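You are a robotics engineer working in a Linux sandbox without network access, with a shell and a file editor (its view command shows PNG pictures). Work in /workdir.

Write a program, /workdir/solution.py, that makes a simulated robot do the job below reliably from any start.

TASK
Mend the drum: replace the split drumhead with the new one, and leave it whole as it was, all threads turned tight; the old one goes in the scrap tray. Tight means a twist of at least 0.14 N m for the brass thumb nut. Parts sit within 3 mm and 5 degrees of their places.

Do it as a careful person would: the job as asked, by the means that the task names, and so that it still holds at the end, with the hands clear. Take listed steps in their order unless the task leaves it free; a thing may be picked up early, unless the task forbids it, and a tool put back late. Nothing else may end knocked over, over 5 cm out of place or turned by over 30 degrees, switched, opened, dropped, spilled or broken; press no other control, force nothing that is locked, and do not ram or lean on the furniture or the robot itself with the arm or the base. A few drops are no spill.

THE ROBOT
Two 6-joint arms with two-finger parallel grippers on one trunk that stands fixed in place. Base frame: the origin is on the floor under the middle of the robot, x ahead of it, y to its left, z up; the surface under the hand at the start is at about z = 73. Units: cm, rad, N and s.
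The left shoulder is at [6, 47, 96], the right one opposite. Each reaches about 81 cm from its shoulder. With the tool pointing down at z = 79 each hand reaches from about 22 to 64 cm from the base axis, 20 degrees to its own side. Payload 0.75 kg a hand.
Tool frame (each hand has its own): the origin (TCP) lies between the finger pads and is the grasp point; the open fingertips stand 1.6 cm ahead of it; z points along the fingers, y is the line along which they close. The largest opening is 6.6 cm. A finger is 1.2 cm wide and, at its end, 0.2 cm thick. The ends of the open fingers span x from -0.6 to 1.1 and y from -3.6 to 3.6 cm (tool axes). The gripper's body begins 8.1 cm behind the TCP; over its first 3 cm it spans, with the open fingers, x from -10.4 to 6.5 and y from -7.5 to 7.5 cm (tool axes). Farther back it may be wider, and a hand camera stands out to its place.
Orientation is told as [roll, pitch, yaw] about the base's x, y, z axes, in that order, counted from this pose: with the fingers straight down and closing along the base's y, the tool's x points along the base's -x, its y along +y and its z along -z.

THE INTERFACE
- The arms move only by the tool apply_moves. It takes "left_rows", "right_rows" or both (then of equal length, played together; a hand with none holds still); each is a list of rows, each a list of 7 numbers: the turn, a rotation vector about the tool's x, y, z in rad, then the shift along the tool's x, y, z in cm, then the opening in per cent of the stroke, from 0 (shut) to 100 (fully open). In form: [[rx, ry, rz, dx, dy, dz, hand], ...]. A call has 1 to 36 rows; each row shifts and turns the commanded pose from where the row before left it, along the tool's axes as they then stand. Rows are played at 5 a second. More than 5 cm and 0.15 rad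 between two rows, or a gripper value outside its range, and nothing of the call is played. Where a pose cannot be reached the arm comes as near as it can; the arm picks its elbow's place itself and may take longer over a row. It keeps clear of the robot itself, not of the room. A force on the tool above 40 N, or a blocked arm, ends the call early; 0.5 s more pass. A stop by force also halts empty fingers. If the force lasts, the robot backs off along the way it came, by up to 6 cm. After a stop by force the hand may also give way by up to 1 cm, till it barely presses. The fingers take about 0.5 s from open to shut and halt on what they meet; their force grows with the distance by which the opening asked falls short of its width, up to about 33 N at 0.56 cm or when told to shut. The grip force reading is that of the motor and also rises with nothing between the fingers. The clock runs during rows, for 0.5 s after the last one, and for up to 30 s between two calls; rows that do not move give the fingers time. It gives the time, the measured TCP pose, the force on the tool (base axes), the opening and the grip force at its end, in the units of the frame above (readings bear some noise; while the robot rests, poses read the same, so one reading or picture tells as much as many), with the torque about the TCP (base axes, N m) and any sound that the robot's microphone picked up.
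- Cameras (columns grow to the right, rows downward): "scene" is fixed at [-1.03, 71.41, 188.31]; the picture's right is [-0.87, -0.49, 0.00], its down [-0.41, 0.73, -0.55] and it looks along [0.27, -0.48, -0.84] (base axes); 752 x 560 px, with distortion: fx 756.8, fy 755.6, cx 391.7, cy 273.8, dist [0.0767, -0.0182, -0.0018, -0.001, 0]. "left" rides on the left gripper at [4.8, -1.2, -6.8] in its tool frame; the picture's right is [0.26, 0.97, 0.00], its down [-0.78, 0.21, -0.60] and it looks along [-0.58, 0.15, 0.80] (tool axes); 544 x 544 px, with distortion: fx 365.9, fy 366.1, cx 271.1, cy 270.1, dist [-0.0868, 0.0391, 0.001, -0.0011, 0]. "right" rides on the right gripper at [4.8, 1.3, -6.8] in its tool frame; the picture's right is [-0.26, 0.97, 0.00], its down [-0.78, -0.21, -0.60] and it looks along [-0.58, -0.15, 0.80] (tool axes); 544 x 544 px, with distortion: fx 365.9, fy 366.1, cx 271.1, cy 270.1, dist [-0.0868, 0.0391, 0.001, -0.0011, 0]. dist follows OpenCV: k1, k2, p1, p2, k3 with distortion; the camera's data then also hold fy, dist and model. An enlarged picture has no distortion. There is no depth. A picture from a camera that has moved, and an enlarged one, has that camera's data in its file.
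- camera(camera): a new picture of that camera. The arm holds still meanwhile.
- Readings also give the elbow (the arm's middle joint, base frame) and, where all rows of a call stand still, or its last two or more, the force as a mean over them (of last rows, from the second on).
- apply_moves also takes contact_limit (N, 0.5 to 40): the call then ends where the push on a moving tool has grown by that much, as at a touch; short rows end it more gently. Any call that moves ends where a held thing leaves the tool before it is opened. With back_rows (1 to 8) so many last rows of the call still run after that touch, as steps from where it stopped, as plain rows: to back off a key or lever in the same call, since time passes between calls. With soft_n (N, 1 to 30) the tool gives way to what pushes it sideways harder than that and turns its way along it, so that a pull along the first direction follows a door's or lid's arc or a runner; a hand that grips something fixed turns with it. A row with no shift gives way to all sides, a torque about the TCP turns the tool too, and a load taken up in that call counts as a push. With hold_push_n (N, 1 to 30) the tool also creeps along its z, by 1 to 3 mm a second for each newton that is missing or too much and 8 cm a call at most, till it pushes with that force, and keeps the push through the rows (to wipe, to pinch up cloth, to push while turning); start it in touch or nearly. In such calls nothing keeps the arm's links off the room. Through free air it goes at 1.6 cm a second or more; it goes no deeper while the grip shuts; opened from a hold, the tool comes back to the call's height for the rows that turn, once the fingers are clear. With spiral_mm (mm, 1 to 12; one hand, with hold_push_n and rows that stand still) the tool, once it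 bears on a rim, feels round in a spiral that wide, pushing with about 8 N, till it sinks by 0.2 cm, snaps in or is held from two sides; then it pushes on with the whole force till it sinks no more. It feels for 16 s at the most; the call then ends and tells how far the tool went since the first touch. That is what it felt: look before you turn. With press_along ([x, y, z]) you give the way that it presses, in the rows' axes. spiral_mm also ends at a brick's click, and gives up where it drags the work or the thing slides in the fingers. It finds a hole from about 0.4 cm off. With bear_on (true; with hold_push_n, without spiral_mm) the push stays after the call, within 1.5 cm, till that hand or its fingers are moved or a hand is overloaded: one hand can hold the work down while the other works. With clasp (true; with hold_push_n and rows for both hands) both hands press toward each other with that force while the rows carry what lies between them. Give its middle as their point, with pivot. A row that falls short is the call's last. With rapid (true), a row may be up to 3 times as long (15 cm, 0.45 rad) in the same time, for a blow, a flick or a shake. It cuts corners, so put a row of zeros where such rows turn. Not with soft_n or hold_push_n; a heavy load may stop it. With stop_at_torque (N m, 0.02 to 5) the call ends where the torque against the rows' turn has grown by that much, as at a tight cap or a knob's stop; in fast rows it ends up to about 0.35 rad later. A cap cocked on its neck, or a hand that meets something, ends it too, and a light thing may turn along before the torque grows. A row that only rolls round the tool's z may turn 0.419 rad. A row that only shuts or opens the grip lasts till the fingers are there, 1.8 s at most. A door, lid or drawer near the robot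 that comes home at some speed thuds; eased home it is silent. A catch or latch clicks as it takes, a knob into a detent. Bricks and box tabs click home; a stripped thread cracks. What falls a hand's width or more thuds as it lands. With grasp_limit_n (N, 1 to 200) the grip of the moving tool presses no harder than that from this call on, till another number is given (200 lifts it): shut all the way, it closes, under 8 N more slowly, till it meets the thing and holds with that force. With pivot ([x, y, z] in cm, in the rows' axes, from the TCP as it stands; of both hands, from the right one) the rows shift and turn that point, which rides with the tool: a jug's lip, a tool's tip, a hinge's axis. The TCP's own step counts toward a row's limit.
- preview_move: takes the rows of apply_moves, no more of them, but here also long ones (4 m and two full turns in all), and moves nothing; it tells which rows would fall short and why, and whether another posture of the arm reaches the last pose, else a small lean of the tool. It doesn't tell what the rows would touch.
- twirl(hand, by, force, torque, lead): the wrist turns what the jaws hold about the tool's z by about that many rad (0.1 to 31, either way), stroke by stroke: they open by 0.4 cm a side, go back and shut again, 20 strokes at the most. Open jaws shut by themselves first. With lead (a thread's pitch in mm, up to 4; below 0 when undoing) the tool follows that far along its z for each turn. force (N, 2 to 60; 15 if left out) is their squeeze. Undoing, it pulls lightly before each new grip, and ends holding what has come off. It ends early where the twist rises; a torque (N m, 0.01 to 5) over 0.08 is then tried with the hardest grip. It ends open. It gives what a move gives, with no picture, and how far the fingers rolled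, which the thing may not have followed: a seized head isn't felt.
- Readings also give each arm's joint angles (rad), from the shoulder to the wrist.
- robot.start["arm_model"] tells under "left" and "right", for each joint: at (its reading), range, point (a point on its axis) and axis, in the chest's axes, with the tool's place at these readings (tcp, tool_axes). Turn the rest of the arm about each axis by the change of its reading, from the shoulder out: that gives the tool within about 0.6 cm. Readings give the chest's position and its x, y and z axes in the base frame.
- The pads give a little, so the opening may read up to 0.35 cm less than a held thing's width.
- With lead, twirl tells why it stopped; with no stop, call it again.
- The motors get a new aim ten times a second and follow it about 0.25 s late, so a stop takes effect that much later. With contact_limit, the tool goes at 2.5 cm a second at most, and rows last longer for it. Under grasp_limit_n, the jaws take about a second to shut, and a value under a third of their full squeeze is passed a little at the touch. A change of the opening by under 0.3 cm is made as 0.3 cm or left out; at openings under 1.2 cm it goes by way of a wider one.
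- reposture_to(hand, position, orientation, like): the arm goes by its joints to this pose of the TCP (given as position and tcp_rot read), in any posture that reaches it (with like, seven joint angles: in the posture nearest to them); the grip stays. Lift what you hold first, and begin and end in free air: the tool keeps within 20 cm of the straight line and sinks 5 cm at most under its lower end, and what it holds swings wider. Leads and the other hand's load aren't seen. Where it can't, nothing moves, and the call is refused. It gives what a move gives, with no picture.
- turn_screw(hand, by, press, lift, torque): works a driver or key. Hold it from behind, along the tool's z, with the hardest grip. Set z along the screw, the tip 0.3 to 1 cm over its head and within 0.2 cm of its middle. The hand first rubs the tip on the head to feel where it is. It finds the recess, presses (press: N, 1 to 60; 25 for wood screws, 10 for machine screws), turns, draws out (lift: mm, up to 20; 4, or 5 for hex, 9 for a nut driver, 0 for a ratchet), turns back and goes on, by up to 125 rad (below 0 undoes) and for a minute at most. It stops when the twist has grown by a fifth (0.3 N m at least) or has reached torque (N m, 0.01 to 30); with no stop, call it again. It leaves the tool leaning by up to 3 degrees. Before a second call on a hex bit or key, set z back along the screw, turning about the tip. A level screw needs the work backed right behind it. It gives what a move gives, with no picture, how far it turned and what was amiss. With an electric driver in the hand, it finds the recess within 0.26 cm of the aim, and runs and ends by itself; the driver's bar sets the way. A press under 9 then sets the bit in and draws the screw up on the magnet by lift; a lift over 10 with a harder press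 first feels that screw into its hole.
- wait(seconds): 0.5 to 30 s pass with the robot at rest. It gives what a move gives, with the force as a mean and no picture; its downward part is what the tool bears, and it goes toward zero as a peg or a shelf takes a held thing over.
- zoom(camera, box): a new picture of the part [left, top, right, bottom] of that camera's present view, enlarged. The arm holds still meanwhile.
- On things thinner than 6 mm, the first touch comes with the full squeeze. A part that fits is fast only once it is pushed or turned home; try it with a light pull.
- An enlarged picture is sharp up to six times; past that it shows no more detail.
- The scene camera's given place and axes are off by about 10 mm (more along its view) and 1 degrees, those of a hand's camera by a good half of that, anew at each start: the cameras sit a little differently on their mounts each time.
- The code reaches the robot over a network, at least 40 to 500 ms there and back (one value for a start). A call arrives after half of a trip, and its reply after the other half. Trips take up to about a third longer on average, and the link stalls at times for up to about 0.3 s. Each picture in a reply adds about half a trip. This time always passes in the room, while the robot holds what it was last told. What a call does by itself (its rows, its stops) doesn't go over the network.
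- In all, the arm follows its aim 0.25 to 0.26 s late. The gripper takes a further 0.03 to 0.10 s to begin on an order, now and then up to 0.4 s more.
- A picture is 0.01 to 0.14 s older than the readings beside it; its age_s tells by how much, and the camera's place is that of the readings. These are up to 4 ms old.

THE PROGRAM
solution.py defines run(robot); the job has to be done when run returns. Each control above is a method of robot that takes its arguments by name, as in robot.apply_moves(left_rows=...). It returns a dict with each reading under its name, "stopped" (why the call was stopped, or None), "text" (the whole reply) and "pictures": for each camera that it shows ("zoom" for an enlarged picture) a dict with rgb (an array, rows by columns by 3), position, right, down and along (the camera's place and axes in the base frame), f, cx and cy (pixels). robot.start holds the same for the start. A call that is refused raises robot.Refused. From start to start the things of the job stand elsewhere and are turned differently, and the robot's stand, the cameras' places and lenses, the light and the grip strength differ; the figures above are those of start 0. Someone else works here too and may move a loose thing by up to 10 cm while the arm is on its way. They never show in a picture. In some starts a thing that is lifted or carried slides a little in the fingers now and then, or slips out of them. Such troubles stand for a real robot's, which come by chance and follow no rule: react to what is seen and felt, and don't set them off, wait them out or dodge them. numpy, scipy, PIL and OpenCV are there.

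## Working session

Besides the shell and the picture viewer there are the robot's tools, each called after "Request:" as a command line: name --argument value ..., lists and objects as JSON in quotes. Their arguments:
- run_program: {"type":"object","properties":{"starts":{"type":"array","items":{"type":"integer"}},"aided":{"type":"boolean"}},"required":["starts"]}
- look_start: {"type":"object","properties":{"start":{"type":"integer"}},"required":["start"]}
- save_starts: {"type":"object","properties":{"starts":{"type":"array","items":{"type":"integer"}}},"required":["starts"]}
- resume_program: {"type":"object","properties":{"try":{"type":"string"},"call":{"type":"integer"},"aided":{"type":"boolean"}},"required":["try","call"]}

Start 0 reads:
time_s: 0.0
left_position: [28.03, 6.92, 105.84]
left_tcp_rot: [0.015, 0.009, -0.004]
left_force: [-0.2, 0.2, -0.2]
left_moment: [-0.01, -0.03, 0.0]
left_width: 6.6
left_gripper_force: 0.1
left_joint angles: [1.068, 0.367, 0.0, 1.072, 0.0, 1.721, 1.065]
left_elbow: [13.88, 32.72, 121.9]
right_position: [30.36, -18.05, 107.57]
right_tcp_rot: [-0.011, 0.007, 0.003]
right_force: [-0.7, 0.6, 0.6]
right_moment: [0.01, -0.04, -0.02]
right_width: 6.6
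right_gripper_force: 0.1
right_joint angles: [0.871, 0.073, 0.0, 1.428, 0.0, 1.653, 0.867]
right_elbow: [11.2, -40.8, 125.49]
chest position: [0.0, -0.01, 95.98]
chest axes: [[1.0, 0.0, 0.0], [0.0, 1.0, 0.0], [0.0, 0.0, 1.0]]
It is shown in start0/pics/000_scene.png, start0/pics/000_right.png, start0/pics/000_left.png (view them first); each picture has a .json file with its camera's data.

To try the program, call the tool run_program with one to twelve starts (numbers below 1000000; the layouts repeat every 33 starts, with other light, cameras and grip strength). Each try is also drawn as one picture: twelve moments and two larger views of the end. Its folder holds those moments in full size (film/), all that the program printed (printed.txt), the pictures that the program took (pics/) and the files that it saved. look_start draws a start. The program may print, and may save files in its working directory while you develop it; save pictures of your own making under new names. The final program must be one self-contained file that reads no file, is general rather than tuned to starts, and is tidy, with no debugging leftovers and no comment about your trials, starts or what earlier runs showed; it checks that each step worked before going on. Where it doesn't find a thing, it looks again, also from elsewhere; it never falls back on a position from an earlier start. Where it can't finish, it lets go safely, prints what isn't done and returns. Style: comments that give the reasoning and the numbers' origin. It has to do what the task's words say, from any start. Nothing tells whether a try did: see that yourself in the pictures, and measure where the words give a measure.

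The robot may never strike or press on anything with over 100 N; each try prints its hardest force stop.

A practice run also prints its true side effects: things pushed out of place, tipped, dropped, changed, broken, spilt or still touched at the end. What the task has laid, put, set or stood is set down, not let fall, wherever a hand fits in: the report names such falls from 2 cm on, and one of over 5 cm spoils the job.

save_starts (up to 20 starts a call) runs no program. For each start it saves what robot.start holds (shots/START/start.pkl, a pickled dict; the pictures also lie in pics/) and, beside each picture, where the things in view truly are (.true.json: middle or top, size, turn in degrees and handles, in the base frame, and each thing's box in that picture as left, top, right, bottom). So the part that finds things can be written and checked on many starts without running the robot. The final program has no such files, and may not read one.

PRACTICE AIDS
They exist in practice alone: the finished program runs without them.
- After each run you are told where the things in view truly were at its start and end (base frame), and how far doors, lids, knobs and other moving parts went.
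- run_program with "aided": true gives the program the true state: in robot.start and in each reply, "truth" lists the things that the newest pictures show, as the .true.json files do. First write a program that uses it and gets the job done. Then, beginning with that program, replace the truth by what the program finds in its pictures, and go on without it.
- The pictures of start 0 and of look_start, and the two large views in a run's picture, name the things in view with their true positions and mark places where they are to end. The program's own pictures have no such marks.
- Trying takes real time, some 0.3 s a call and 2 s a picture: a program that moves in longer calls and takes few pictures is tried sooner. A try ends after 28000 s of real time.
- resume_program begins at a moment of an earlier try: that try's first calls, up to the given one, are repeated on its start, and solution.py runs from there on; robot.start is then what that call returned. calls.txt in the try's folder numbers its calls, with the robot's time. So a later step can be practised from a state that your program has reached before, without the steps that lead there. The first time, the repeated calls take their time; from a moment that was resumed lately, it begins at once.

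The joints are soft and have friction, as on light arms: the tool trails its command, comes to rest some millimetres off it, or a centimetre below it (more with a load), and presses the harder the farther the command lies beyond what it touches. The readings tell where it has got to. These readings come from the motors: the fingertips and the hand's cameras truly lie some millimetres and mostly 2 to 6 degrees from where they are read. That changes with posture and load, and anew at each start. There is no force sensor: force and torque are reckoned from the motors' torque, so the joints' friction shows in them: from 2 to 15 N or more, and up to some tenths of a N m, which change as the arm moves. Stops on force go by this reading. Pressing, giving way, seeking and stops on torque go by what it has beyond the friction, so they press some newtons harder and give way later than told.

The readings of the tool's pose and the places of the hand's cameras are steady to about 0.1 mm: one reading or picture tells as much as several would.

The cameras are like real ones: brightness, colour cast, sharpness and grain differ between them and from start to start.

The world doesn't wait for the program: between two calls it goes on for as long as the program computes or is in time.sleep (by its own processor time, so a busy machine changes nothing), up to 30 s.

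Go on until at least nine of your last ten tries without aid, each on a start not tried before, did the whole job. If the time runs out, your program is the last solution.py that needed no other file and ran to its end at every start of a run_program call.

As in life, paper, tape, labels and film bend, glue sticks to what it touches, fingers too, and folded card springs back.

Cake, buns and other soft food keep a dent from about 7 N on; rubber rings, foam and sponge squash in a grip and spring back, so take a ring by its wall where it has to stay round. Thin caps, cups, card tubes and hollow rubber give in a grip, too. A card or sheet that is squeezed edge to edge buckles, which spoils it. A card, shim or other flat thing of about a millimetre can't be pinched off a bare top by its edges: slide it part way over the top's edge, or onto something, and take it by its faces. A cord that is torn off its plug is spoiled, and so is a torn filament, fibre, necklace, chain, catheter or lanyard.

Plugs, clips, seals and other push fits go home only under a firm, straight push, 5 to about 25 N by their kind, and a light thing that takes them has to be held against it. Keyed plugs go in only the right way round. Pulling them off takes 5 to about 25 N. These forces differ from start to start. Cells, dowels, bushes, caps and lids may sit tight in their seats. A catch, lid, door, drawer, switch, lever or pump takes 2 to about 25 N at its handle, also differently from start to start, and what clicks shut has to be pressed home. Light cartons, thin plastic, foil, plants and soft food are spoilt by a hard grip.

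```bash
cd /workdir; ls -laR . | head -50; cat start0/pics/*.json; nproc; free -g; python3 -c "import cv2, numpy, scipy; print(cv2.__version__, numpy.__version__, scipy.__version__)"
```

```text
.:
total 16
drwxr-xr-x  4 agent agent 4096 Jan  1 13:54 .
drwxr-xr-x 22 root  root  4096 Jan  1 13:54 ..
drwxr-xr-x  2 agent agent 4096 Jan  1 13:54 pics
drwxr-xr-x  3 agent agent 4096 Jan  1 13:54 start0

./pics:
total 8
drwxr-xr-x 2 agent agent 4096 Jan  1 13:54 .
drwxr-xr-x 4 agent agent 4096 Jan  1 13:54 ..

./start0:
total 12
drwxr-xr-x 3 agent agent 4096 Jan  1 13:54 .
drwxr-xr-x 4 agent agent 4096 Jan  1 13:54 ..
drwxr-xr-x 2 agent agent 4096 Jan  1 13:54 pics

./start0/pics:
total 1304
drwxr-xr-x 2 agent agent   4096 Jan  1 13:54 .
drwxr-xr-x 3 agent agent   4096 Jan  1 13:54 ..
-rw-r--r-- 1 agent agent    269 Jan  1  1970 000_left.json
-rw-r--r-- 1 agent agent 452073 Jan  1  1970 000_left.png
-rw-r--r-- 1 agent agent    275 Jan  1  1970 000_right.json
-rw-r--r-- 1 agent agent 377136 Jan  1  1970 000_right.png
-rw-r--r-- 1 agent agent    274 Jan  1  1970 000_scene.json
-rw-r--r-- 1 agent agent 477273 Jan  1  1970 000_scene.png
{"position": [23.33, 5.5, 112.65], "right": [-0.253, 0.9674, 0.0155], "down": [0.781, 0.1948, 0.5934], "along": [0.571, 0.1623, -0.8047], "f": 365.9, "cx": 271.1, "cy": 270.1, "fy": 366.1, "dist": [-0.0868, 0.0391, 0.001, -0.0011, 0], "model": "radial", "age_s": 0.022}{"position": [25.67, -16.69, 114.44], "right": [0.2531, 0.9674, -0.0124], "down": [0.7803, -0.1966, 0.5936], "along": [0.5718, -0.16, -0.8047], "f": 365.9, "cx": 271.1, "cy": 270.1, "fy": 366.1, "dist": [-0.0868, 0.0391, 0.001, -0.0011, 0], "model": "radial", "age_s": 0.026}{"position": [-1.03, 71.41, 188.31], "right": [-0.8736, -0.4866, 0.0], "down": [-0.407, 0.7307, -0.5481], "along":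 [0.2667, -0.4788, -0.8364], "f": 756.8, "cx": 391.7, "cy": 273.8, "fy": 755.6, "dist": [0.0767, -0.0182, -0.0018, -0.001, 0], "model": "radial", "age_s": 0.02}2
               total        used        free      shared  buff/cache   available
Mem:               3           0           3           0           0           3
Swap:              0           0           0
4.12.0 2.3.5 1.16.1
```

View /workdir/start0/pics/000_scene.png

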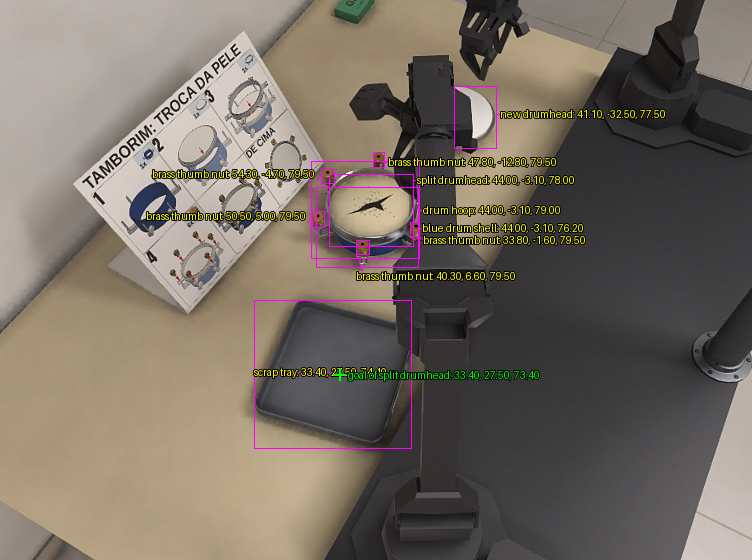

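View /workdir/start0/pics/000_right.png

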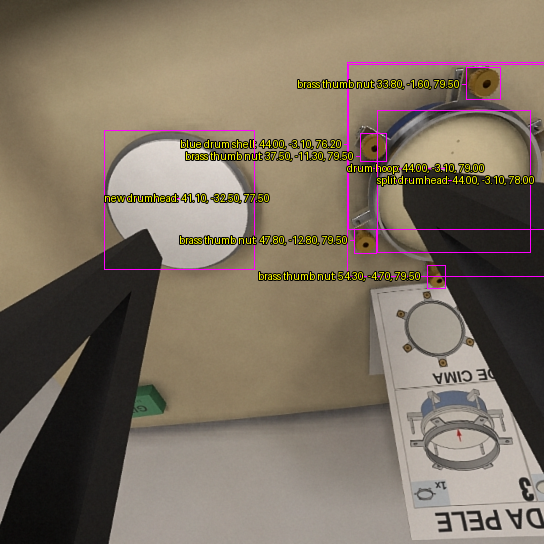

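View /workdir/start0/pics/000_left.png

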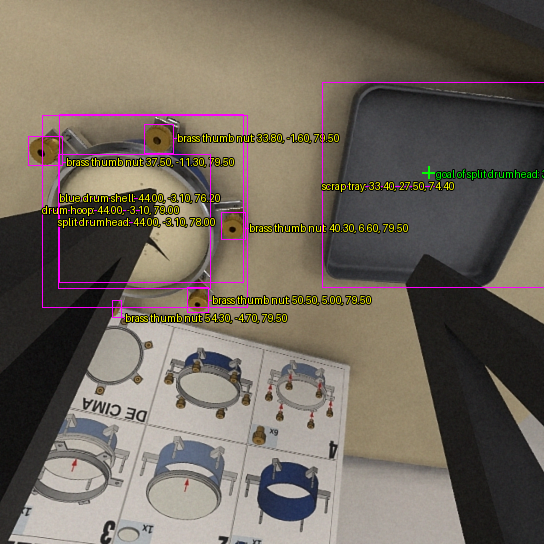

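Request:
save_starts --starts '[0,1,2,3,4,5,6,7,8,9,10,11,12,13,14,15,16,17,18,19]'

```text
shots/0: start.pkl, pics/000_scene.true.json, pics/000_right.true.json, pics/000_left.true.json
shots/1: start.pkl, pics/000_scene.true.json, pics/000_right.true.json, pics/000_left.true.json
shots/2: start.pkl, pics/000_scene.true.json, pics/000_right.true.json, pics/000_left.true.json
shots/3: start.pkl, pics/000_scene.true.json, pics/000_right.true.json, pics/000_left.true.json
shots/4: start.pkl, pics/000_scene.true.json, pics/000_right.true.json, pics/000_left.true.json
shots/5: start.pkl, pics/000_scene.true.json, pics/000_right.true.json, pics/000_left.true.json
shots/6: start.pkl, pics/000_scene.true.json, pics/000_right.true.json, pics/000_left.true.json
shots/7: start.pkl, pics/000_scene.true.json, pics/000_right.true.json, pics/000_left.true.json
shots/8: start.pkl, pics/000_scene.true.json, pics/000_right.true.json, pics/000_left.true.json
shots/9: start.pkl, pics/000_scene.true.json, pics/000_right.true.json, pics/000_left.true.json
shots/10: start.pkl, pics/000_scene.true.json, pics/000_right.true.json, pics/000_left.true.json
shots/11: start.pkl, pics/000_scene.true.json, pics/000_right.true.json, pics/000_left.true.json
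shots/12: start.pkl, pics/000_scene.true.json, pics/000_right.true.json, pics/000_left.true.json
shots/13: start.pkl, pics/000_scene.true.json, pics/000_right.true.json, pics/000_left.true.json
shots/14: start.pkl, pics/000_scene.true.json, pics/000_right.true.json, pics/000_left.true.json
shots/15: start.pkl, pics/000_scene.true.json, pics/000_right.true.json, pics/000_left.true.json
shots/16: start.pkl, pics/000_scene.true.json, pics/000_right.true.json, pics/000_left.true.json
shots/17: start.pkl, pics/000_scene.true.json, pics/000_right.true.json, pics/000_left.true.json
shots/18: start.pkl, pics/000_scene.true.json, pics/000_right.true.json, pics/000_left.true.json
shots/19: start.pkl, pics/000_scene.true.json, pics/000_right.true.json, pics/000_left.true.json
```

Request:
look_start --start 1

```text
time_s: 0.0
left_position: [27.85, 7.58, 106.8]
left_tcp_rot: [0.016, 0.007, -0.003]
left_force: [-0.5, 0.8, 0.7]
left_moment: [-0.03, 0.01, 0.0]
left_width: 6.6
left_gripper_force: 0.1
left_joint angles: [1.065, 0.347, 0.0, 1.072, 0.0, 1.742, 1.061]
left_elbow: [13.69, 33.21, 122.21]
right_position: [35.9, -21.32, 105.22]
right_tcp_rot: [-0.01, 0.011, 0.004]
right_force: [-0.5, -0.2, 0.3]
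right_moment: [-0.04, 0.03, 0.03]
right_width: 6.6
right_gripper_force: 0.1
right_joint angles: [0.71, 0.126, 0.0, 1.438, 0.0, 1.592, 0.707]
right_elbow: [13.41, -40.71, 125.01]
chest position: [0.01, -0.0, 95.99]
chest axes: [[1.0, 0.0, 0.0], [0.0, 1.0, 0.0], [0.0, 0.0, 1.0]]
pictures: runs/002_start1/pics/000_scene.png, runs/002_start1/pics/000_right.png, runs/002_start1/pics/000_left.png
```

Request:
save_starts --starts '[20,21,22,23,24,25,26,27,28,29,30,31,32]'

```text
shots/20: start.pkl, pics/000_scene.true.json, pics/000_right.true.json, pics/000_left.true.json
shots/21: start.pkl, pics/000_scene.true.json, pics/000_right.true.json, pics/000_left.true.json
shots/22: start.pkl, pics/000_scene.true.json, pics/000_right.true.json, pics/000_left.true.json
shots/23: start.pkl, pics/000_scene.true.json, pics/000_right.true.json, pics/000_left.true.json
shots/24: start.pkl, pics/000_scene.true.json, pics/000_right.true.json, pics/000_left.true.json
shots/25: start.pkl, pics/000_scene.true.json, pics/000_right.true.json, pics/000_left.true.json
shots/26: start.pkl, pics/000_scene.true.json, pics/000_right.true.json, pics/000_left.true.json
shots/27: start.pkl, pics/000_scene.true.json, pics/000_right.true.json, pics/000_left.true.json
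shots/28: start.pkl, pics/000_scene.true.json, pics/000_right.true.json, pics/000_left.true.json
shots/29: start.pkl, pics/000_scene.true.json, pics/000_right.true.json, pics/000_left.true.json
shots/30: start.pkl, pics/000_scene.true.json, pics/000_right.true.json, pics/000_left.true.json
shots/31: start.pkl, pics/000_scene.true.json, pics/000_right.true.json, pics/000_left.true.json
shots/32: start.pkl, pics/000_scene.true.json, pics/000_right.true.json, pics/000_left.true.json
```

```bash
cd /workdir; ls shots/0 shots/0/pics; cat shots/0/pics/000_scene.true.json; echo; cat shots/0/pics/000_left.true.json; echo; python3 -c "
import pickle
d=pickle.load(open('shots/0/start.pkl','rb'))
for k,v in d.items():
    if k=='pictures':
        for c,p in v.items(): print(c,{a:(b if a!='rgb' else b.shape) for a,b in p.items()})
    else: print(k,repr(v))
"
```

```text
shots/0:
pics
start.pkl

shots/0/pics:
000_left.json
000_left.png
000_left.true.json
000_right.json
000_right.png
000_right.true.json
000_scene.json
000_scene.png
000_scene.true.json
{"time_s": 0.0, "things": [{"name": "blue drum shell", "centre": [44.0, -3.1, 76.2], "size": [19.9, 22.2, 6.3], "yaw": -99.0, "tilt": 0, "foot_top_z": [73.0, 79.3], "box": [316, 187, 418, 267]}, {"name": "drum hoop", "centre": [44.0, -3.1, 79.0], "size": [21.0, 23.0, 1.9], "yaw": -99.0, "tilt": 0, "foot_top_z": [78.0, 79.9], "box": [311, 161, 419, 258]}, {"name": "new drumhead", "centre": [41.1, -32.5, 77.5], "size": [16.8, 16.6, 1.4], "yaw": -70.0, "tilt": 0, "foot_top_z": [76.8, 78.2], "box": [454, 86, 496, 148]}, {"name": "brass thumb nut", "centre": [47.8, -12.8, 79.5], "size": [2.2, 2.2, 2.4], "yaw": -99.0, "tilt": 0, "foot_top_z": [78.3, 80.7], "box": [373, 152, 384, 167]}, {"name": "brass thumb nut", "centre": [54.3, -4.7, 79.5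], "size": [2.2, 2.2, 2.4], "yaw": -99.0, "tilt": 0, "foot_top_z": [78.3, 80.7], "box": [321, 169, 334, 183]}, {"name": "brass thumb nut", "centre": [50.5, 5.0, 79.5], "size": [2.2, 2.2, 2.4], "yaw": -99.0, "tilt": 0, "foot_top_z": [78.3, 80.7], "box": [312, 211, 324, 227]}, {"name": "brass thumb nut", "centre": [40.3, 6.6, 79.5], "size": [2.2, 2.2, 2.4], "yaw": -99.0, "tilt": 0, "foot_top_z": [78.3, 80.7], "box": [356, 240, 369, 254]}, {"name": "brass thumb nut", "centre": [33.8, -1.6, 79.5], "size": [2.2, 2.2, 2.4], "yaw": -99.0, "tilt": 0, "foot_top_z": [78.3, 80.7], "box": [410, 222, 419, 236]}, {"name": "brass thumb nut", "centre": [37.5, -11.3, 79.5], "size": [2.2, 2.2, 2.4], "yaw": -99.0, "tilt": 0, "foot_top_z": [78.3, 80.7]}, {"name": "split drumhead", "centre": [44.0, -3.1, 78.0], "size": [16.8, 16.6, 1.4], "yaw": -99.0, "tilt": 0, "foot_top_z": [77.3, 78.7], "box": [329, 174, 413, 246]}, {"name": "drum scrap", "top": [33.4, 27.5, 73.4], "size": [21.4, 21.4], "yaw": -78.0}, {"name": "scrap tray", "centre": [33.4, 27.5, 74.4], "size": [22.0, 22.0, 2.8], "yaw": -78.0, "tilt": 0, "foot_top_z": [73.0, 75.8], "box": [254, 300, 411, 448]}]}
{"time_s": 0.0, "things": [{"name": "blue drum shell", "centre": [44.0, -3.1, 76.2], "size": [19.9, 22.2, 6.3], "yaw": -99.0, "tilt": 0, "foot_top_z": [73.0, 79.3], "box": [59, 114, 243, 282]}, {"name": "drum hoop", "centre": [44.0, -3.1, 79.0], "size": [21.0, 23.0, 1.9], "yaw": -99.0, "tilt": 0, "foot_top_z": [78.0, 79.9], "box": [42, 115, 247, 307]}, {"name": "new drumhead", "centre": [41.1, -32.5, 77.5], "size": [16.8, 16.6, 1.4], "yaw": -70.0, "tilt": 0, "foot_top_z": [76.8, 78.2]}, {"name": "brass thumb nut", "centre": [47.8, -12.8, 79.5], "size": [2.2, 2.2, 2.4], "yaw": -99.0, "tilt": 0, "foot_top_z": [78.3, 80.7]}, {"name":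 "brass thumb nut", "centre": [54.3, -4.7, 79.5], "size": [2.2, 2.2, 2.4], "yaw": -99.0, "tilt": 0, "foot_top_z": [78.3, 80.7], "box": [112, 300, 121, 317]}, {"name": "brass thumb nut", "centre": [50.5, 5.0, 79.5], "size": [2.2, 2.2, 2.4], "yaw": -99.0, "tilt": 0, "foot_top_z": [78.3, 80.7], "box": [187, 287, 208, 312]}, {"name": "brass thumb nut", "centre": [40.3, 6.6, 79.5], "size": [2.2, 2.2, 2.4], "yaw": -99.0, "tilt": 0, "foot_top_z": [78.3, 80.7], "box": [221, 212, 245, 239]}, {"name": "brass thumb nut", "centre": [33.8, -1.6, 79.5], "size": [2.2, 2.2, 2.4], "yaw": -99.0, "tilt": 0, "foot_top_z": [78.3, 80.7], "box": [144, 124, 173, 153]}, {"name": "brass thumb nut", "centre": [37.5, -11.3, 79.5], "size": [2.2, 2.2, 2.4], "yaw": -99.0, "tilt": 0, "foot_top_z": [78.3, 80.7], "box": [28, 136, 62, 165]}, {"name": "split drumhead", "centre": [44.0, -3.1, 78.0], "size": [16.8, 16.6, 1.4], "yaw": -99.0, "tilt": 0, "foot_top_z": [77.3, 78.7], "box": [58, 154, 210, 288]}, {"name": "drum scrap", "top": [33.4, 27.5, 73.4], "size": [21.4, 21.4], "yaw": -78.0}, {"name": "scrap tray", "centre": [33.4, 27.5, 74.4], "size": [22.0, 22.0, 2.8], "yaw": -78.0, "tilt": 0, "foot_top_z": [73.0, 75.8], "box": [322, 82, 548, 287]}]}
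stopped None
text 'time_s: 0.0\nleft_position: [28.03, 6.92, 105.84]\nleft_tcp_rot: [0.015, 0.009, -0.004]\nleft_force: [-0.2, 0.2, -0.2]\nleft_moment: [-0.01, -0.03, 0.0]\nleft_width: 6.6\nleft_gripper_force: 0.1\nleft_joint angles: [1.068, 0.367, 0.0, 1.072, 0.0, 1.721, 1.065]\nleft_elbow: [13.88, 32.72, 121.9]\nright_position: [30.36, -18.05, 107.57]\nright_tcp_rot: [-0.011, 0.007, 0.003]\nright_force: [-0.7, 0.6, 0.6]\nright_moment: [0.01, -0.04, -0.02]\nright_width: 6.6\nright_gripper_force: 0.1\nright_joint angles: [0.871, 0.073, 0.0, 1.428, 0.0, 1.653, 0.867]\nright_elbow: [11.2, -40.8, 125.49]\nchest position: [0.0, -0.01, 95.98]\nchest axes: [[1.0, 0.0, 0.0], [0.0, 1.0, 0.0], [0.0, 0.0, 1.0]]'
time_s 0.0
left_position [28.03, 6.92, 105.84]
left_tcp_rot [0.015, 0.009, -0.004]
left_force [-0.2, 0.2, -0.2]
left_moment [-0.01, -0.03, 0.0]
left_width 6.6
left_gripper_force 0.1
left_joint angles [1.068, 0.367, 0.0, 1.072, 0.0, 1.721, 1.065]
left_elbow [13.88, 32.72, 121.9]
right_position [30.36, -18.05, 107.57]
right_tcp_rot [-0.011, 0.007, 0.003]
right_force [-0.7, 0.6, 0.6]
right_moment [0.01, -0.04, -0.02]
right_width 6.6
right_gripper_force 0.1
right_joint angles [0.871, 0.073, 0.0, 1.428, 0.0, 1.653, 0.867]
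right_elbow [11.2, -40.8, 125.49]
chest position [0.0, -0.01, 95.98]
chest axes [[1.0, 0.0, 0.0], [0.0, 1.0, 0.0], [0.0, 0.0, 1.0]]
scene {'position': array([ -1.03,  71.41, 188.31]), 'right': array([-0.8736, -0.4866,  0.    ]), 'down': array([-0.407 ,  0.7307, -0.5481]), 'along': array([ 0.2667, -0.4788, -0.8364]), 'f': 756.8, 'cx': 391.7, 'cy': 273.8, 'fy': 755.6, 'dist': array([ 0.0767, -0.0182, -0.0018, -0.001 ,  0.    ]), 'model': 'radial', 'age_s': 0.02, 'rgb': (560, 752, 3)}
right {'position': array([ 25.67, -16.69, 114.44]), 'right': array([ 0.2531,  0.9674, -0.0124]), 'down': array([ 0.7803, -0.1966,  0.5936]), 'along': array([ 0.5718, -0.16  , -0.8047]), 'f': 365.9, 'cx': 271.1, 'cy': 270.1, 'fy': 366.1, 'dist': array([-0.0868,  0.0391,  0.001 , -0.0011,  0.    ]), 'model': 'radial', 'age_s': 0.026, 'rgb': (544, 544, 3)}
left {'position': array([ 23.33,   5.5 , 112.65]), 'right': array([-0.253 ,  0.9674,  0.0155]), 'down': array([0.781 , 0.1948, 0.5934]), 'along': array([ 0.571 ,  0.1623, -0.8047]), 'f': 365.9, 'cx': 271.1, 'cy': 270.1, 'fy': 366.1, 'dist': array([-0.0868,  0.0391,  0.001 , -0.0011,  0.    ]), 'model': 'radial', 'age_s': 0.022, 'rgb': (544, 544, 3)}
arm_model {'left': {'at': [1.06814, 0.36704, 0.00017, 1.07163, 0.0007, 1.7202, 1.06465], 'range': [[-3.05433, 3.05433], [-1.81514, 1.22173], [0.0, 0.0], [0.03491, 3.10669], [-3.05433, 3.05433], [-1.8326, 2.19911], [-3.05433, 3.05433]], 'point': [[6.0, 47.0, -4.81], [6.0, 47.0, 0.0], [6.0, 47.0, 0.0], [13.87, 32.69, 25.86], [23.42, 15.32, 28.5], [28.19, 6.63, 29.81], [28.1, 6.79, 19.34]], 'axis': [[0.0, 0.0, -1.0], [0.8763, 0.4818, 0.0], [0.0, 0.0, 0.0], [0.8763, 0.4818, 0.0], [-0.4776, 0.8687, -0.1316], [0.8763, 0.4817, -0.0007], [0.009, -0.015, 0.9998]], 'slides': [False, False, False, False, False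, False, False], 'tcp': [28.02, 6.93, 9.84], 'tool_axes': [[-1.0, 0.0027, 0.0083], [0.0028, 0.9999, 0.0149], [-0.0082, 0.015, -0.9999]]}, 'right': {'at': [0.87179, 0.074, 0.0, 1.42803, -0.0007, 1.65265, 0.86795], 'range': [[-3.05433, 3.05433], [-1.81514, 1.22173], [0.0, 0.0], [0.03491, 3.10669], [-3.05433, 3.05433], [-1.8326, 2.19911], [-3.05433, 3.05433]], 'point': [[6.0, -47.0, -4.8], [6.0, -47.0, 0.0], [6.0, -47.0, 0.0], [11.25, -40.76, 29.48], [24.09, -25.48, 30.85], [30.51, -17.85, 31.54], [30.42, -17.96, 21.07]], 'axis': [[0.0, 0.0, 1.0], [-0.7654, 0.6435, 0.0], [0.0, 0.0, 0.0], [-0.7654, 0.6435, 0.0], [0.642, 0.7636, 0.0687], [-0.7654, 0.6435, -0.0006], [-0.0079, -0.0104, -0.9999]], 'slides': [False, False, False, False, False, False, False], 'tcp': [30.36, -18.06, 11.57], 'tool_axes': [[-1.0, -0.003, 0.0072], [-0.003, 0.9999, -0.0104], [-0.0072, -0.0104, -0.9999]]}}
```

```bash
cd /workdir; mkdir -p dev; cat > dev/summ.py <<'E'
import json,glob,pickle,numpy as np
for s in range(33):
    T={}
    for c in ['scene','left','right']:
        for t in json.load(open(f'shots/{s}/pics/000_{c}.true.json'))['things']:
            T[(t['name'],tuple(t.get('centre',t.get('top'))))]=t
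    d=pickle.load(open(f'shots/{s}/start.pkl','rb'))
    out=[]
    n=0
    for (nm,c),t in T.items():
        if 'nut' in nm: n+=1; nz=t; continue
        if nm in('drum scrap','drum hoop','split drumhead'): continue
        out.append(f"{nm[:14]} {c} y{t['yaw']} {t['size']}")
    print(s,'nuts',n,nz['size'],nz['foot_top_z'],' | '.join(out), 'cam',d['pictures']['scene']['position'])
E
python3 dev/summ.py
python3 - <<'E'
from PIL import Image
for k in range(3):
    W=Image.new('RGB',(752*3//1,560*4//1))
    for i in range(12):
        s=k*12+i
        if s>32: break
        W.paste(Image.open(f'/workdir/shots/{s}/pics/000_scene.png'),((i%3)*752,(i//3)*560))
    W.resize((1692,1680)).save(f'/workdir/dev/m{k}.png')
E
```

```text
0 nuts 6 [2.2, 2.2, 2.4] [78.3, 80.7] blue drum shel (44.0, -3.1, 76.2) y-99.0 [19.9, 22.2, 6.3] | new drumhead (41.1, -32.5, 77.5) y-70.0 [16.8, 16.6, 1.4] | scrap tray (33.4, 27.5, 74.4) y-78.0 [22.0, 22.0, 2.8] cam [ -1.03  71.41 188.31]
1 nuts 6 [2.2, 2.2, 2.4] [78.3, 80.7] blue drum shel (41.1, -4.1, 76.2) y-79.0 [19.9, 22.2, 6.3] | new drumhead (49.4, -30.1, 77.5) y-89.0 [16.8, 16.6, 1.4] | scrap tray (44.1, 23.1, 74.4) y-81.0 [22.0, 22.0, 2.8] cam [ 28.86  17.34 175.95]
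2 nuts 6 [2.2, 2.2, 2.4] [78.3, 80.7] blue drum shel (46.2, -15.1, 76.2) y-116.0 [19.9, 22.2, 6.3] | new drumhead (37.1, -44.5, 77.5) y-104.0 [16.8, 16.6, 1.4] | scrap tray (41.3, 24.8, 74.4) y-88.0 [22.0, 22.0, 2.8] cam [ 21.38  -2.86 183.28]
3 nuts 6 [2.2, 2.2, 2.4] [78.3, 80.7] blue drum shel (44.1, -7.5, 76.2) y-86.0 [19.9, 22.2, 6.3] | new drumhead (37.9, -32.6, 77.5) y-115.0 [16.8, 16.6, 1.4] | scrap tray (38.0, 30.3, 74.4) y-92.0 [22.0, 22.0, 2.8] cam [  9.33  -6.69 178.36]
4 nuts 6 [2.2, 2.2, 2.4] [78.3, 80.7] blue drum shel (36.6, -9.4, 76.2) y-71.0 [19.9, 22.2, 6.3] | new drumhead (41.8, -38.7, 77.5) y-112.0 [16.8, 16.6, 1.4] | scrap tray (54.8, 24.1, 74.4) y-109.0 [22.0, 22.0, 2.8] cam [ 14.05 -28.23 177.71]
5 nuts 6 [2.2, 2.2, 2.4] [78.3, 80.7] blue drum shel (43.4, -0.6, 76.2) y-70.0 [19.9, 22.2, 6.3] | new drumhead (45.7, -33.0, 77.5) y-79.0 [16.8, 16.6, 1.4] | scrap tray (42.7, 30.6, 74.4) y-64.0 [22.0, 22.0, 2.8] cam [  5.24 -16.23 215.04]
6 nuts 6 [2.2, 2.2, 2.4] [78.3, 80.7] blue drum shel (39.8, -9.4, 76.2) y-113.0 [19.9, 22.2, 6.3] | new drumhead (45.0, -38.2, 77.5) y-72.0 [16.8, 16.6, 1.4] | scrap tray (39.5, 26.1, 74.4) y-81.0 [22.0, 22.0, 2.8] cam [-10.55  -3.97 209.11]
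7 nuts 6 [2.2, 2.2, 2.4] [78.3, 80.7] blue drum shel (41.8, -7.2, 76.2) y-54.0 [19.9, 22.2, 6.3] | new drumhead (44.8, -36.9, 77.5) y-97.0 [16.8, 16.6, 1.4] | scrap tray (53.7, 26.8, 74.4) y-105.0 [22.0, 22.0, 2.8] | drum leaflet (75.6, -15.7, 86.3) y-97.0 [42.0, 19.3, 26.5] cam [ 13.43  -4.19 180.39]
8 nuts 6 [2.2, 2.2, 2.4] [78.3, 80.7] blue drum shel (39.5, -15.7, 76.2) y-63.0 [19.9, 22.2, 6.3] | new drumhead (41.2, -45.0, 77.5) y-115.0 [16.8, 16.6, 1.4] | scrap tray (34.9, 19.8, 74.4) y-91.0 [22.0, 22.0, 2.8] | drum leaflet (70.5, -27.3, 86.3) y-92.0 [42.0, 19.3, 26.5] cam [  4.45  -9.25 180.17]
9 nuts 6 [2.2, 2.2, 2.4] [78.3, 80.7] blue drum shel (40.2, -2.8, 76.2) y-136.0 [19.9, 22.2, 6.3] | new drumhead (39.4, -34.8, 77.5) y-59.0 [16.8, 16.6, 1.4] | scrap tray (41.6, 31.0, 74.4) y-120.0 [22.0, 22.0, 2.8] | drum leaflet (72.1, 5.5, 86.3) y-89.0 [42.0, 19.3, 26.5] cam [ 11.1   -7.34 182.09]
10 nuts 6 [2.2, 2.2, 2.4] [78.3, 80.7] blue drum shel (43.9, -16.4, 76.2) y-85.0 [19.9, 22.2, 6.3] | new drumhead (40.2, -39.5, 77.5) y-81.0 [16.8, 16.6, 1.4] | scrap tray (40.1, 11.5, 74.4) y-66.0 [22.0, 22.0, 2.8] cam [ 26.14 -14.43 178.6 ]
11 nuts 6 [2.2, 2.2, 2.4] [78.3, 80.7] blue drum shel (47.5, -3.8, 76.2) y-132.0 [19.9, 22.2, 6.3] | new drumhead (47.0, -32.1, 77.5) y-92.0 [16.8, 16.6, 1.4] cam [ 23.53  10.37 176.66]
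12 nuts 6 [2.2, 2.2, 2.4] [78.3, 80.7] blue drum shel (42.6, -2.3, 76.2) y-99.0 [19.9, 22.2, 6.3] | new drumhead (40.1, -32.0, 77.5) y-53.0 [16.8, 16.6, 1.4] | scrap tray (46.7, 29.1, 74.4) y-109.0 [22.0, 22.0, 2.8] cam [  2.43  -8.09 212.16]
13 nuts 6 [2.2, 2.2, 2.4] [78.3, 80.7] blue drum shel (46.5, -12.4, 76.2) y-87.0 [19.9, 22.2, 6.3] | new drumhead (36.4, -37.1, 77.5) y-117.0 [16.8, 16.6, 1.4] | scrap tray (47.2, 28.1, 74.4) y-87.0 [22.0, 22.0, 2.8] cam [  7.19   4.11 177.01]
14 nuts 6 [2.2, 2.2, 2.4] [78.3, 80.7] blue drum shel (41.2, 4.6, 76.2) y-67.0 [19.9, 22.2, 6.3] | new drumhead (43.5, -24.0, 77.5) y-91.0 [16.8, 16.6, 1.4] | scrap tray (44.4, 39.5, 74.4) y-101.0 [22.0, 22.0, 2.8] | drum leaflet (73.8, 17.0, 86.3) y-79.0 [42.0, 19.3, 26.5] cam [ 21.33   9.27 180.87]
15 nuts 6 [2.2, 2.2, 2.4] [78.3, 80.7] blue drum shel (43.8, -17.1, 76.2) y-120.0 [19.9, 22.2, 6.3] | new drumhead (42.5, -49.0, 77.5) y-80.0 [16.8, 16.6, 1.4] | scrap tray (37.9, 14.1, 74.4) y-97.0 [22.0, 22.0, 2.8] cam [ 11.57 -12.06 179.41]
16 nuts 6 [2.2, 2.2, 2.4] [78.3, 80.7] blue drum shel (43.6, 3.1, 76.2) y-68.0 [19.9, 22.2, 6.3] | new drumhead (35.5, -23.5, 77.5) y-78.0 [16.8, 16.6, 1.4] | round wooden r (35.5, -23.5, 75.5) y-78.0 [10.0, 10.0, 5.0] | scrap tray (42.1, 31.3, 74.4) y-97.0 [22.0, 22.0, 2.8] | drum leaflet (77.0, 9.9, 86.3) y-103.0 [42.0, 19.3, 26.5] cam [ 33.22  71.65 148.01]
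17 nuts 6 [2.2, 2.2, 2.4] [78.3, 80.7] blue drum shel (41.4, -4.1, 76.2) y-67.0 [19.9, 22.2, 6.3] | new drumhead (43.2, -28.9, 77.5) y-94.0 [16.8, 16.6, 1.4] | scrap tray (33.5, 33.3, 74.4) y-96.0 [22.0, 22.0, 2.8] cam [ 17.69  -2.8  180.96]
18 nuts 6 [2.2, 2.2, 2.4] [78.3, 80.7] blue drum shel (38.5, -9.0, 76.2) y-109.0 [19.9, 22.2, 6.3] | new drumhead (50.3, -35.6, 77.5) y-94.0 [16.8, 16.6, 1.4] | scrap tray (36.3, 19.6, 74.4) y-86.0 [22.0, 22.0, 2.8] | drum leaflet (68.8, 8.5, 86.3) y-79.0 [42.0, 19.3, 26.5] cam [  5.47 -25.   211.11]
19 nuts 6 [2.2, 2.2, 2.4] [78.3, 80.7] blue drum shel (43.0, -1.8, 76.2) y-95.0 [19.9, 22.2, 6.3] | new drumhead (39.8, -29.3, 77.5) y-69.0 [16.8, 16.6, 1.4] | scrap tray (46.3, 30.4, 74.4) y-114.0 [22.0, 22.0, 2.8] cam [ 10.08   0.67 177.21]
20 nuts 6 [2.2, 2.2, 2.4] [78.3, 80.7] blue drum shel (41.6, 0.8, 76.2) y-78.0 [19.9, 22.2, 6.3] | new drumhead (42.5, -27.2, 77.5) y-76.0 [16.8, 16.6, 1.4] | drum leaflet (67.9, -13.0, 86.3) y-87.0 [42.0, 19.3, 26.5] | scrap tray (41.7, 34.9, 74.4) y-94.0 [22.0, 22.0, 2.8] cam [ -9.24   5.8  210.58]
21 nuts 6 [2.2, 2.2, 2.4] [78.3, 80.7] blue drum shel (39.3, -3.3, 76.2) y-76.0 [19.9, 22.2, 6.3] | new drumhead (37.2, -35.5, 77.5) y-126.0 [16.8, 16.6, 1.4] | scrap tray (35.8, 27.8, 74.4) y-101.0 [22.0, 22.0, 2.8] | drum leaflet (71.8, -7.8, 86.3) y-94.0 [42.0, 19.3, 26.5] cam [-23.51 -59.71 190.36]
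22 nuts 6 [2.2, 2.2, 2.4] [78.3, 80.7] blue drum shel (42.5, -2.3, 76.2) y-76.0 [19.9, 22.2, 6.3] | new drumhead (48.2, -31.3, 77.5) y-122.0 [16.8, 16.6, 1.4] | round wooden r (48.2, -31.3, 75.5) y-122.0 [10.0, 10.0, 5.0] | scrap tray (49.2, 28.0, 74.4) y-86.0 [22.0, 22.0, 2.8] cam [ 44.71  72.98 142.32]
23 nuts 6 [2.2, 2.2, 2.4] [78.3, 80.7] blue drum shel (39.5, -1.3, 76.2) y-123.0 [19.9, 22.2, 6.3] | new drumhead (51.5, -34.1, 77.5) y-76.0 [16.8, 16.6, 1.4] | scrap tray (38.2, 30.1, 74.4) y-96.0 [22.0, 22.0, 2.8] cam [ 30.45 -69.8  154.35]
24 nuts 6 [2.2, 2.2, 2.4] [78.3, 80.7] blue drum shel (49.4, 8.2, 76.2) y-81.0 [19.9, 22.2, 6.3] | new drumhead (40.4, -23.2, 77.5) y-124.0 [16.8, 16.6, 1.4] | scrap tray (40.7, 33.3, 74.4) y-89.0 [22.0, 22.0, 2.8] cam [ 23.24   6.18 179.02]
25 nuts 6 [2.2, 2.2, 2.4] [78.3, 80.7] blue drum shel (37.5, -2.5, 76.2) y-129.0 [19.9, 22.2, 6.3] | new drumhead (37.1, -33.5, 77.5) y-121.0 [16.8, 16.6, 1.4] | scrap tray (38.6, 35.0, 74.4) y-93.0 [22.0, 22.0, 2.8] | drum leaflet (71.1, -1.7, 86.3) y-107.0 [42.0, 19.3, 26.5] cam [  7.44  24.85 214.93]
26 nuts 6 [2.2, 2.2, 2.4] [78.3, 80.7] blue drum shel (51.1, -12.4, 76.2) y-122.0 [19.9, 22.2, 6.3] | new drumhead (47.7, -47.9, 77.5) y-112.0 [16.8, 16.6, 1.4] | scrap tray (51.7, 20.1, 74.4) y-116.0 [22.0, 22.0, 2.8] cam [ 22.22 -13.84 182.97]
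27 nuts 6 [2.2, 2.2, 2.4] [78.3, 80.7] blue drum shel (39.2, -8.3, 76.2) y-114.0 [19.9, 22.2, 6.3] | new drumhead (43.2, -36.2, 77.5) y-92.0 [16.8, 16.6, 1.4] | scrap tray (39.3, 23.1, 74.4) y-78.0 [22.0, 22.0, 2.8] | drum leaflet (69.4, -6.4, 86.3) y-95.0 [42.0, 19.3, 26.5] cam [  9.79  -6.3  176.91]
28 nuts 6 [2.2, 2.2, 2.4] [78.3, 80.7] blue drum shel (47.5, -7.2, 76.2) y-94.0 [19.9, 22.2, 6.3] | new drumhead (36.4, -33.8, 77.5) y-86.0 [16.8, 16.6, 1.4] | scrap tray (44.4, 23.4, 74.4) y-62.0 [22.0, 22.0, 2.8] | drum leaflet (74.1, -7.7, 86.3) y-83.0 [42.0, 19.3, 26.5] cam [ 16.19  -6.39 177.8 ]
29 nuts 6 [2.2, 2.2, 2.4] [78.3, 80.7] blue drum shel (40.1, -5.5, 76.2) y-89.0 [19.9, 22.2, 6.3] | new drumhead (42.7, -29.6, 77.5) y-71.0 [16.8, 16.6, 1.4] | scrap tray (40.1, 30.1, 74.4) y-112.0 [22.0, 22.0, 2.8] | drum leaflet (71.4, 0.8, 86.3) y-92.0 [42.0, 19.3, 26.5] cam [ -6.75   1.1  210.71]
30 nuts 6 [2.2, 2.2, 2.4] [78.3, 80.7] blue drum shel (50.6, -10.1, 76.2) y-128.0 [19.9, 22.2, 6.3] | new drumhead (44.0, -43.4, 77.5) y-105.0 [16.8, 16.6, 1.4] | scrap tray (50.0, 20.5, 74.4) y-74.0 [22.0, 22.0, 2.8] cam [  2.11  13.73 209.01]
31 nuts 6 [2.2, 2.2, 2.4] [78.3, 80.7] blue drum shel (43.1, -3.7, 76.2) y-60.0 [19.9, 22.2, 6.3] | new drumhead (35.7, -32.7, 77.5) y-94.0 [16.8, 16.6, 1.4] | round wooden r (35.7, -32.7, 75.5) y-94.0 [10.0, 10.0, 5.0] | scrap tray (44.5, 29.7, 74.4) y-114.0 [22.0, 22.0, 2.8] | drum leaflet (73.7, 11.7, 86.3) y-90.0 [42.0, 19.3, 26.5] cam [ 16.77  77.72 136.11]
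32 nuts 6 [2.2, 2.2, 2.4] [78.3, 80.7] blue drum shel (46.1, -2.7, 76.2) y-125.0 [19.9, 22.2, 6.3] | new drumhead (39.3, -30.9, 77.5) y-103.0 [16.8, 16.6, 1.4] | scrap tray (44.7, 32.7, 74.4) y-110.0 [22.0, 22.0, 2.8] cam [ 32.61  35.75 177.86]
```

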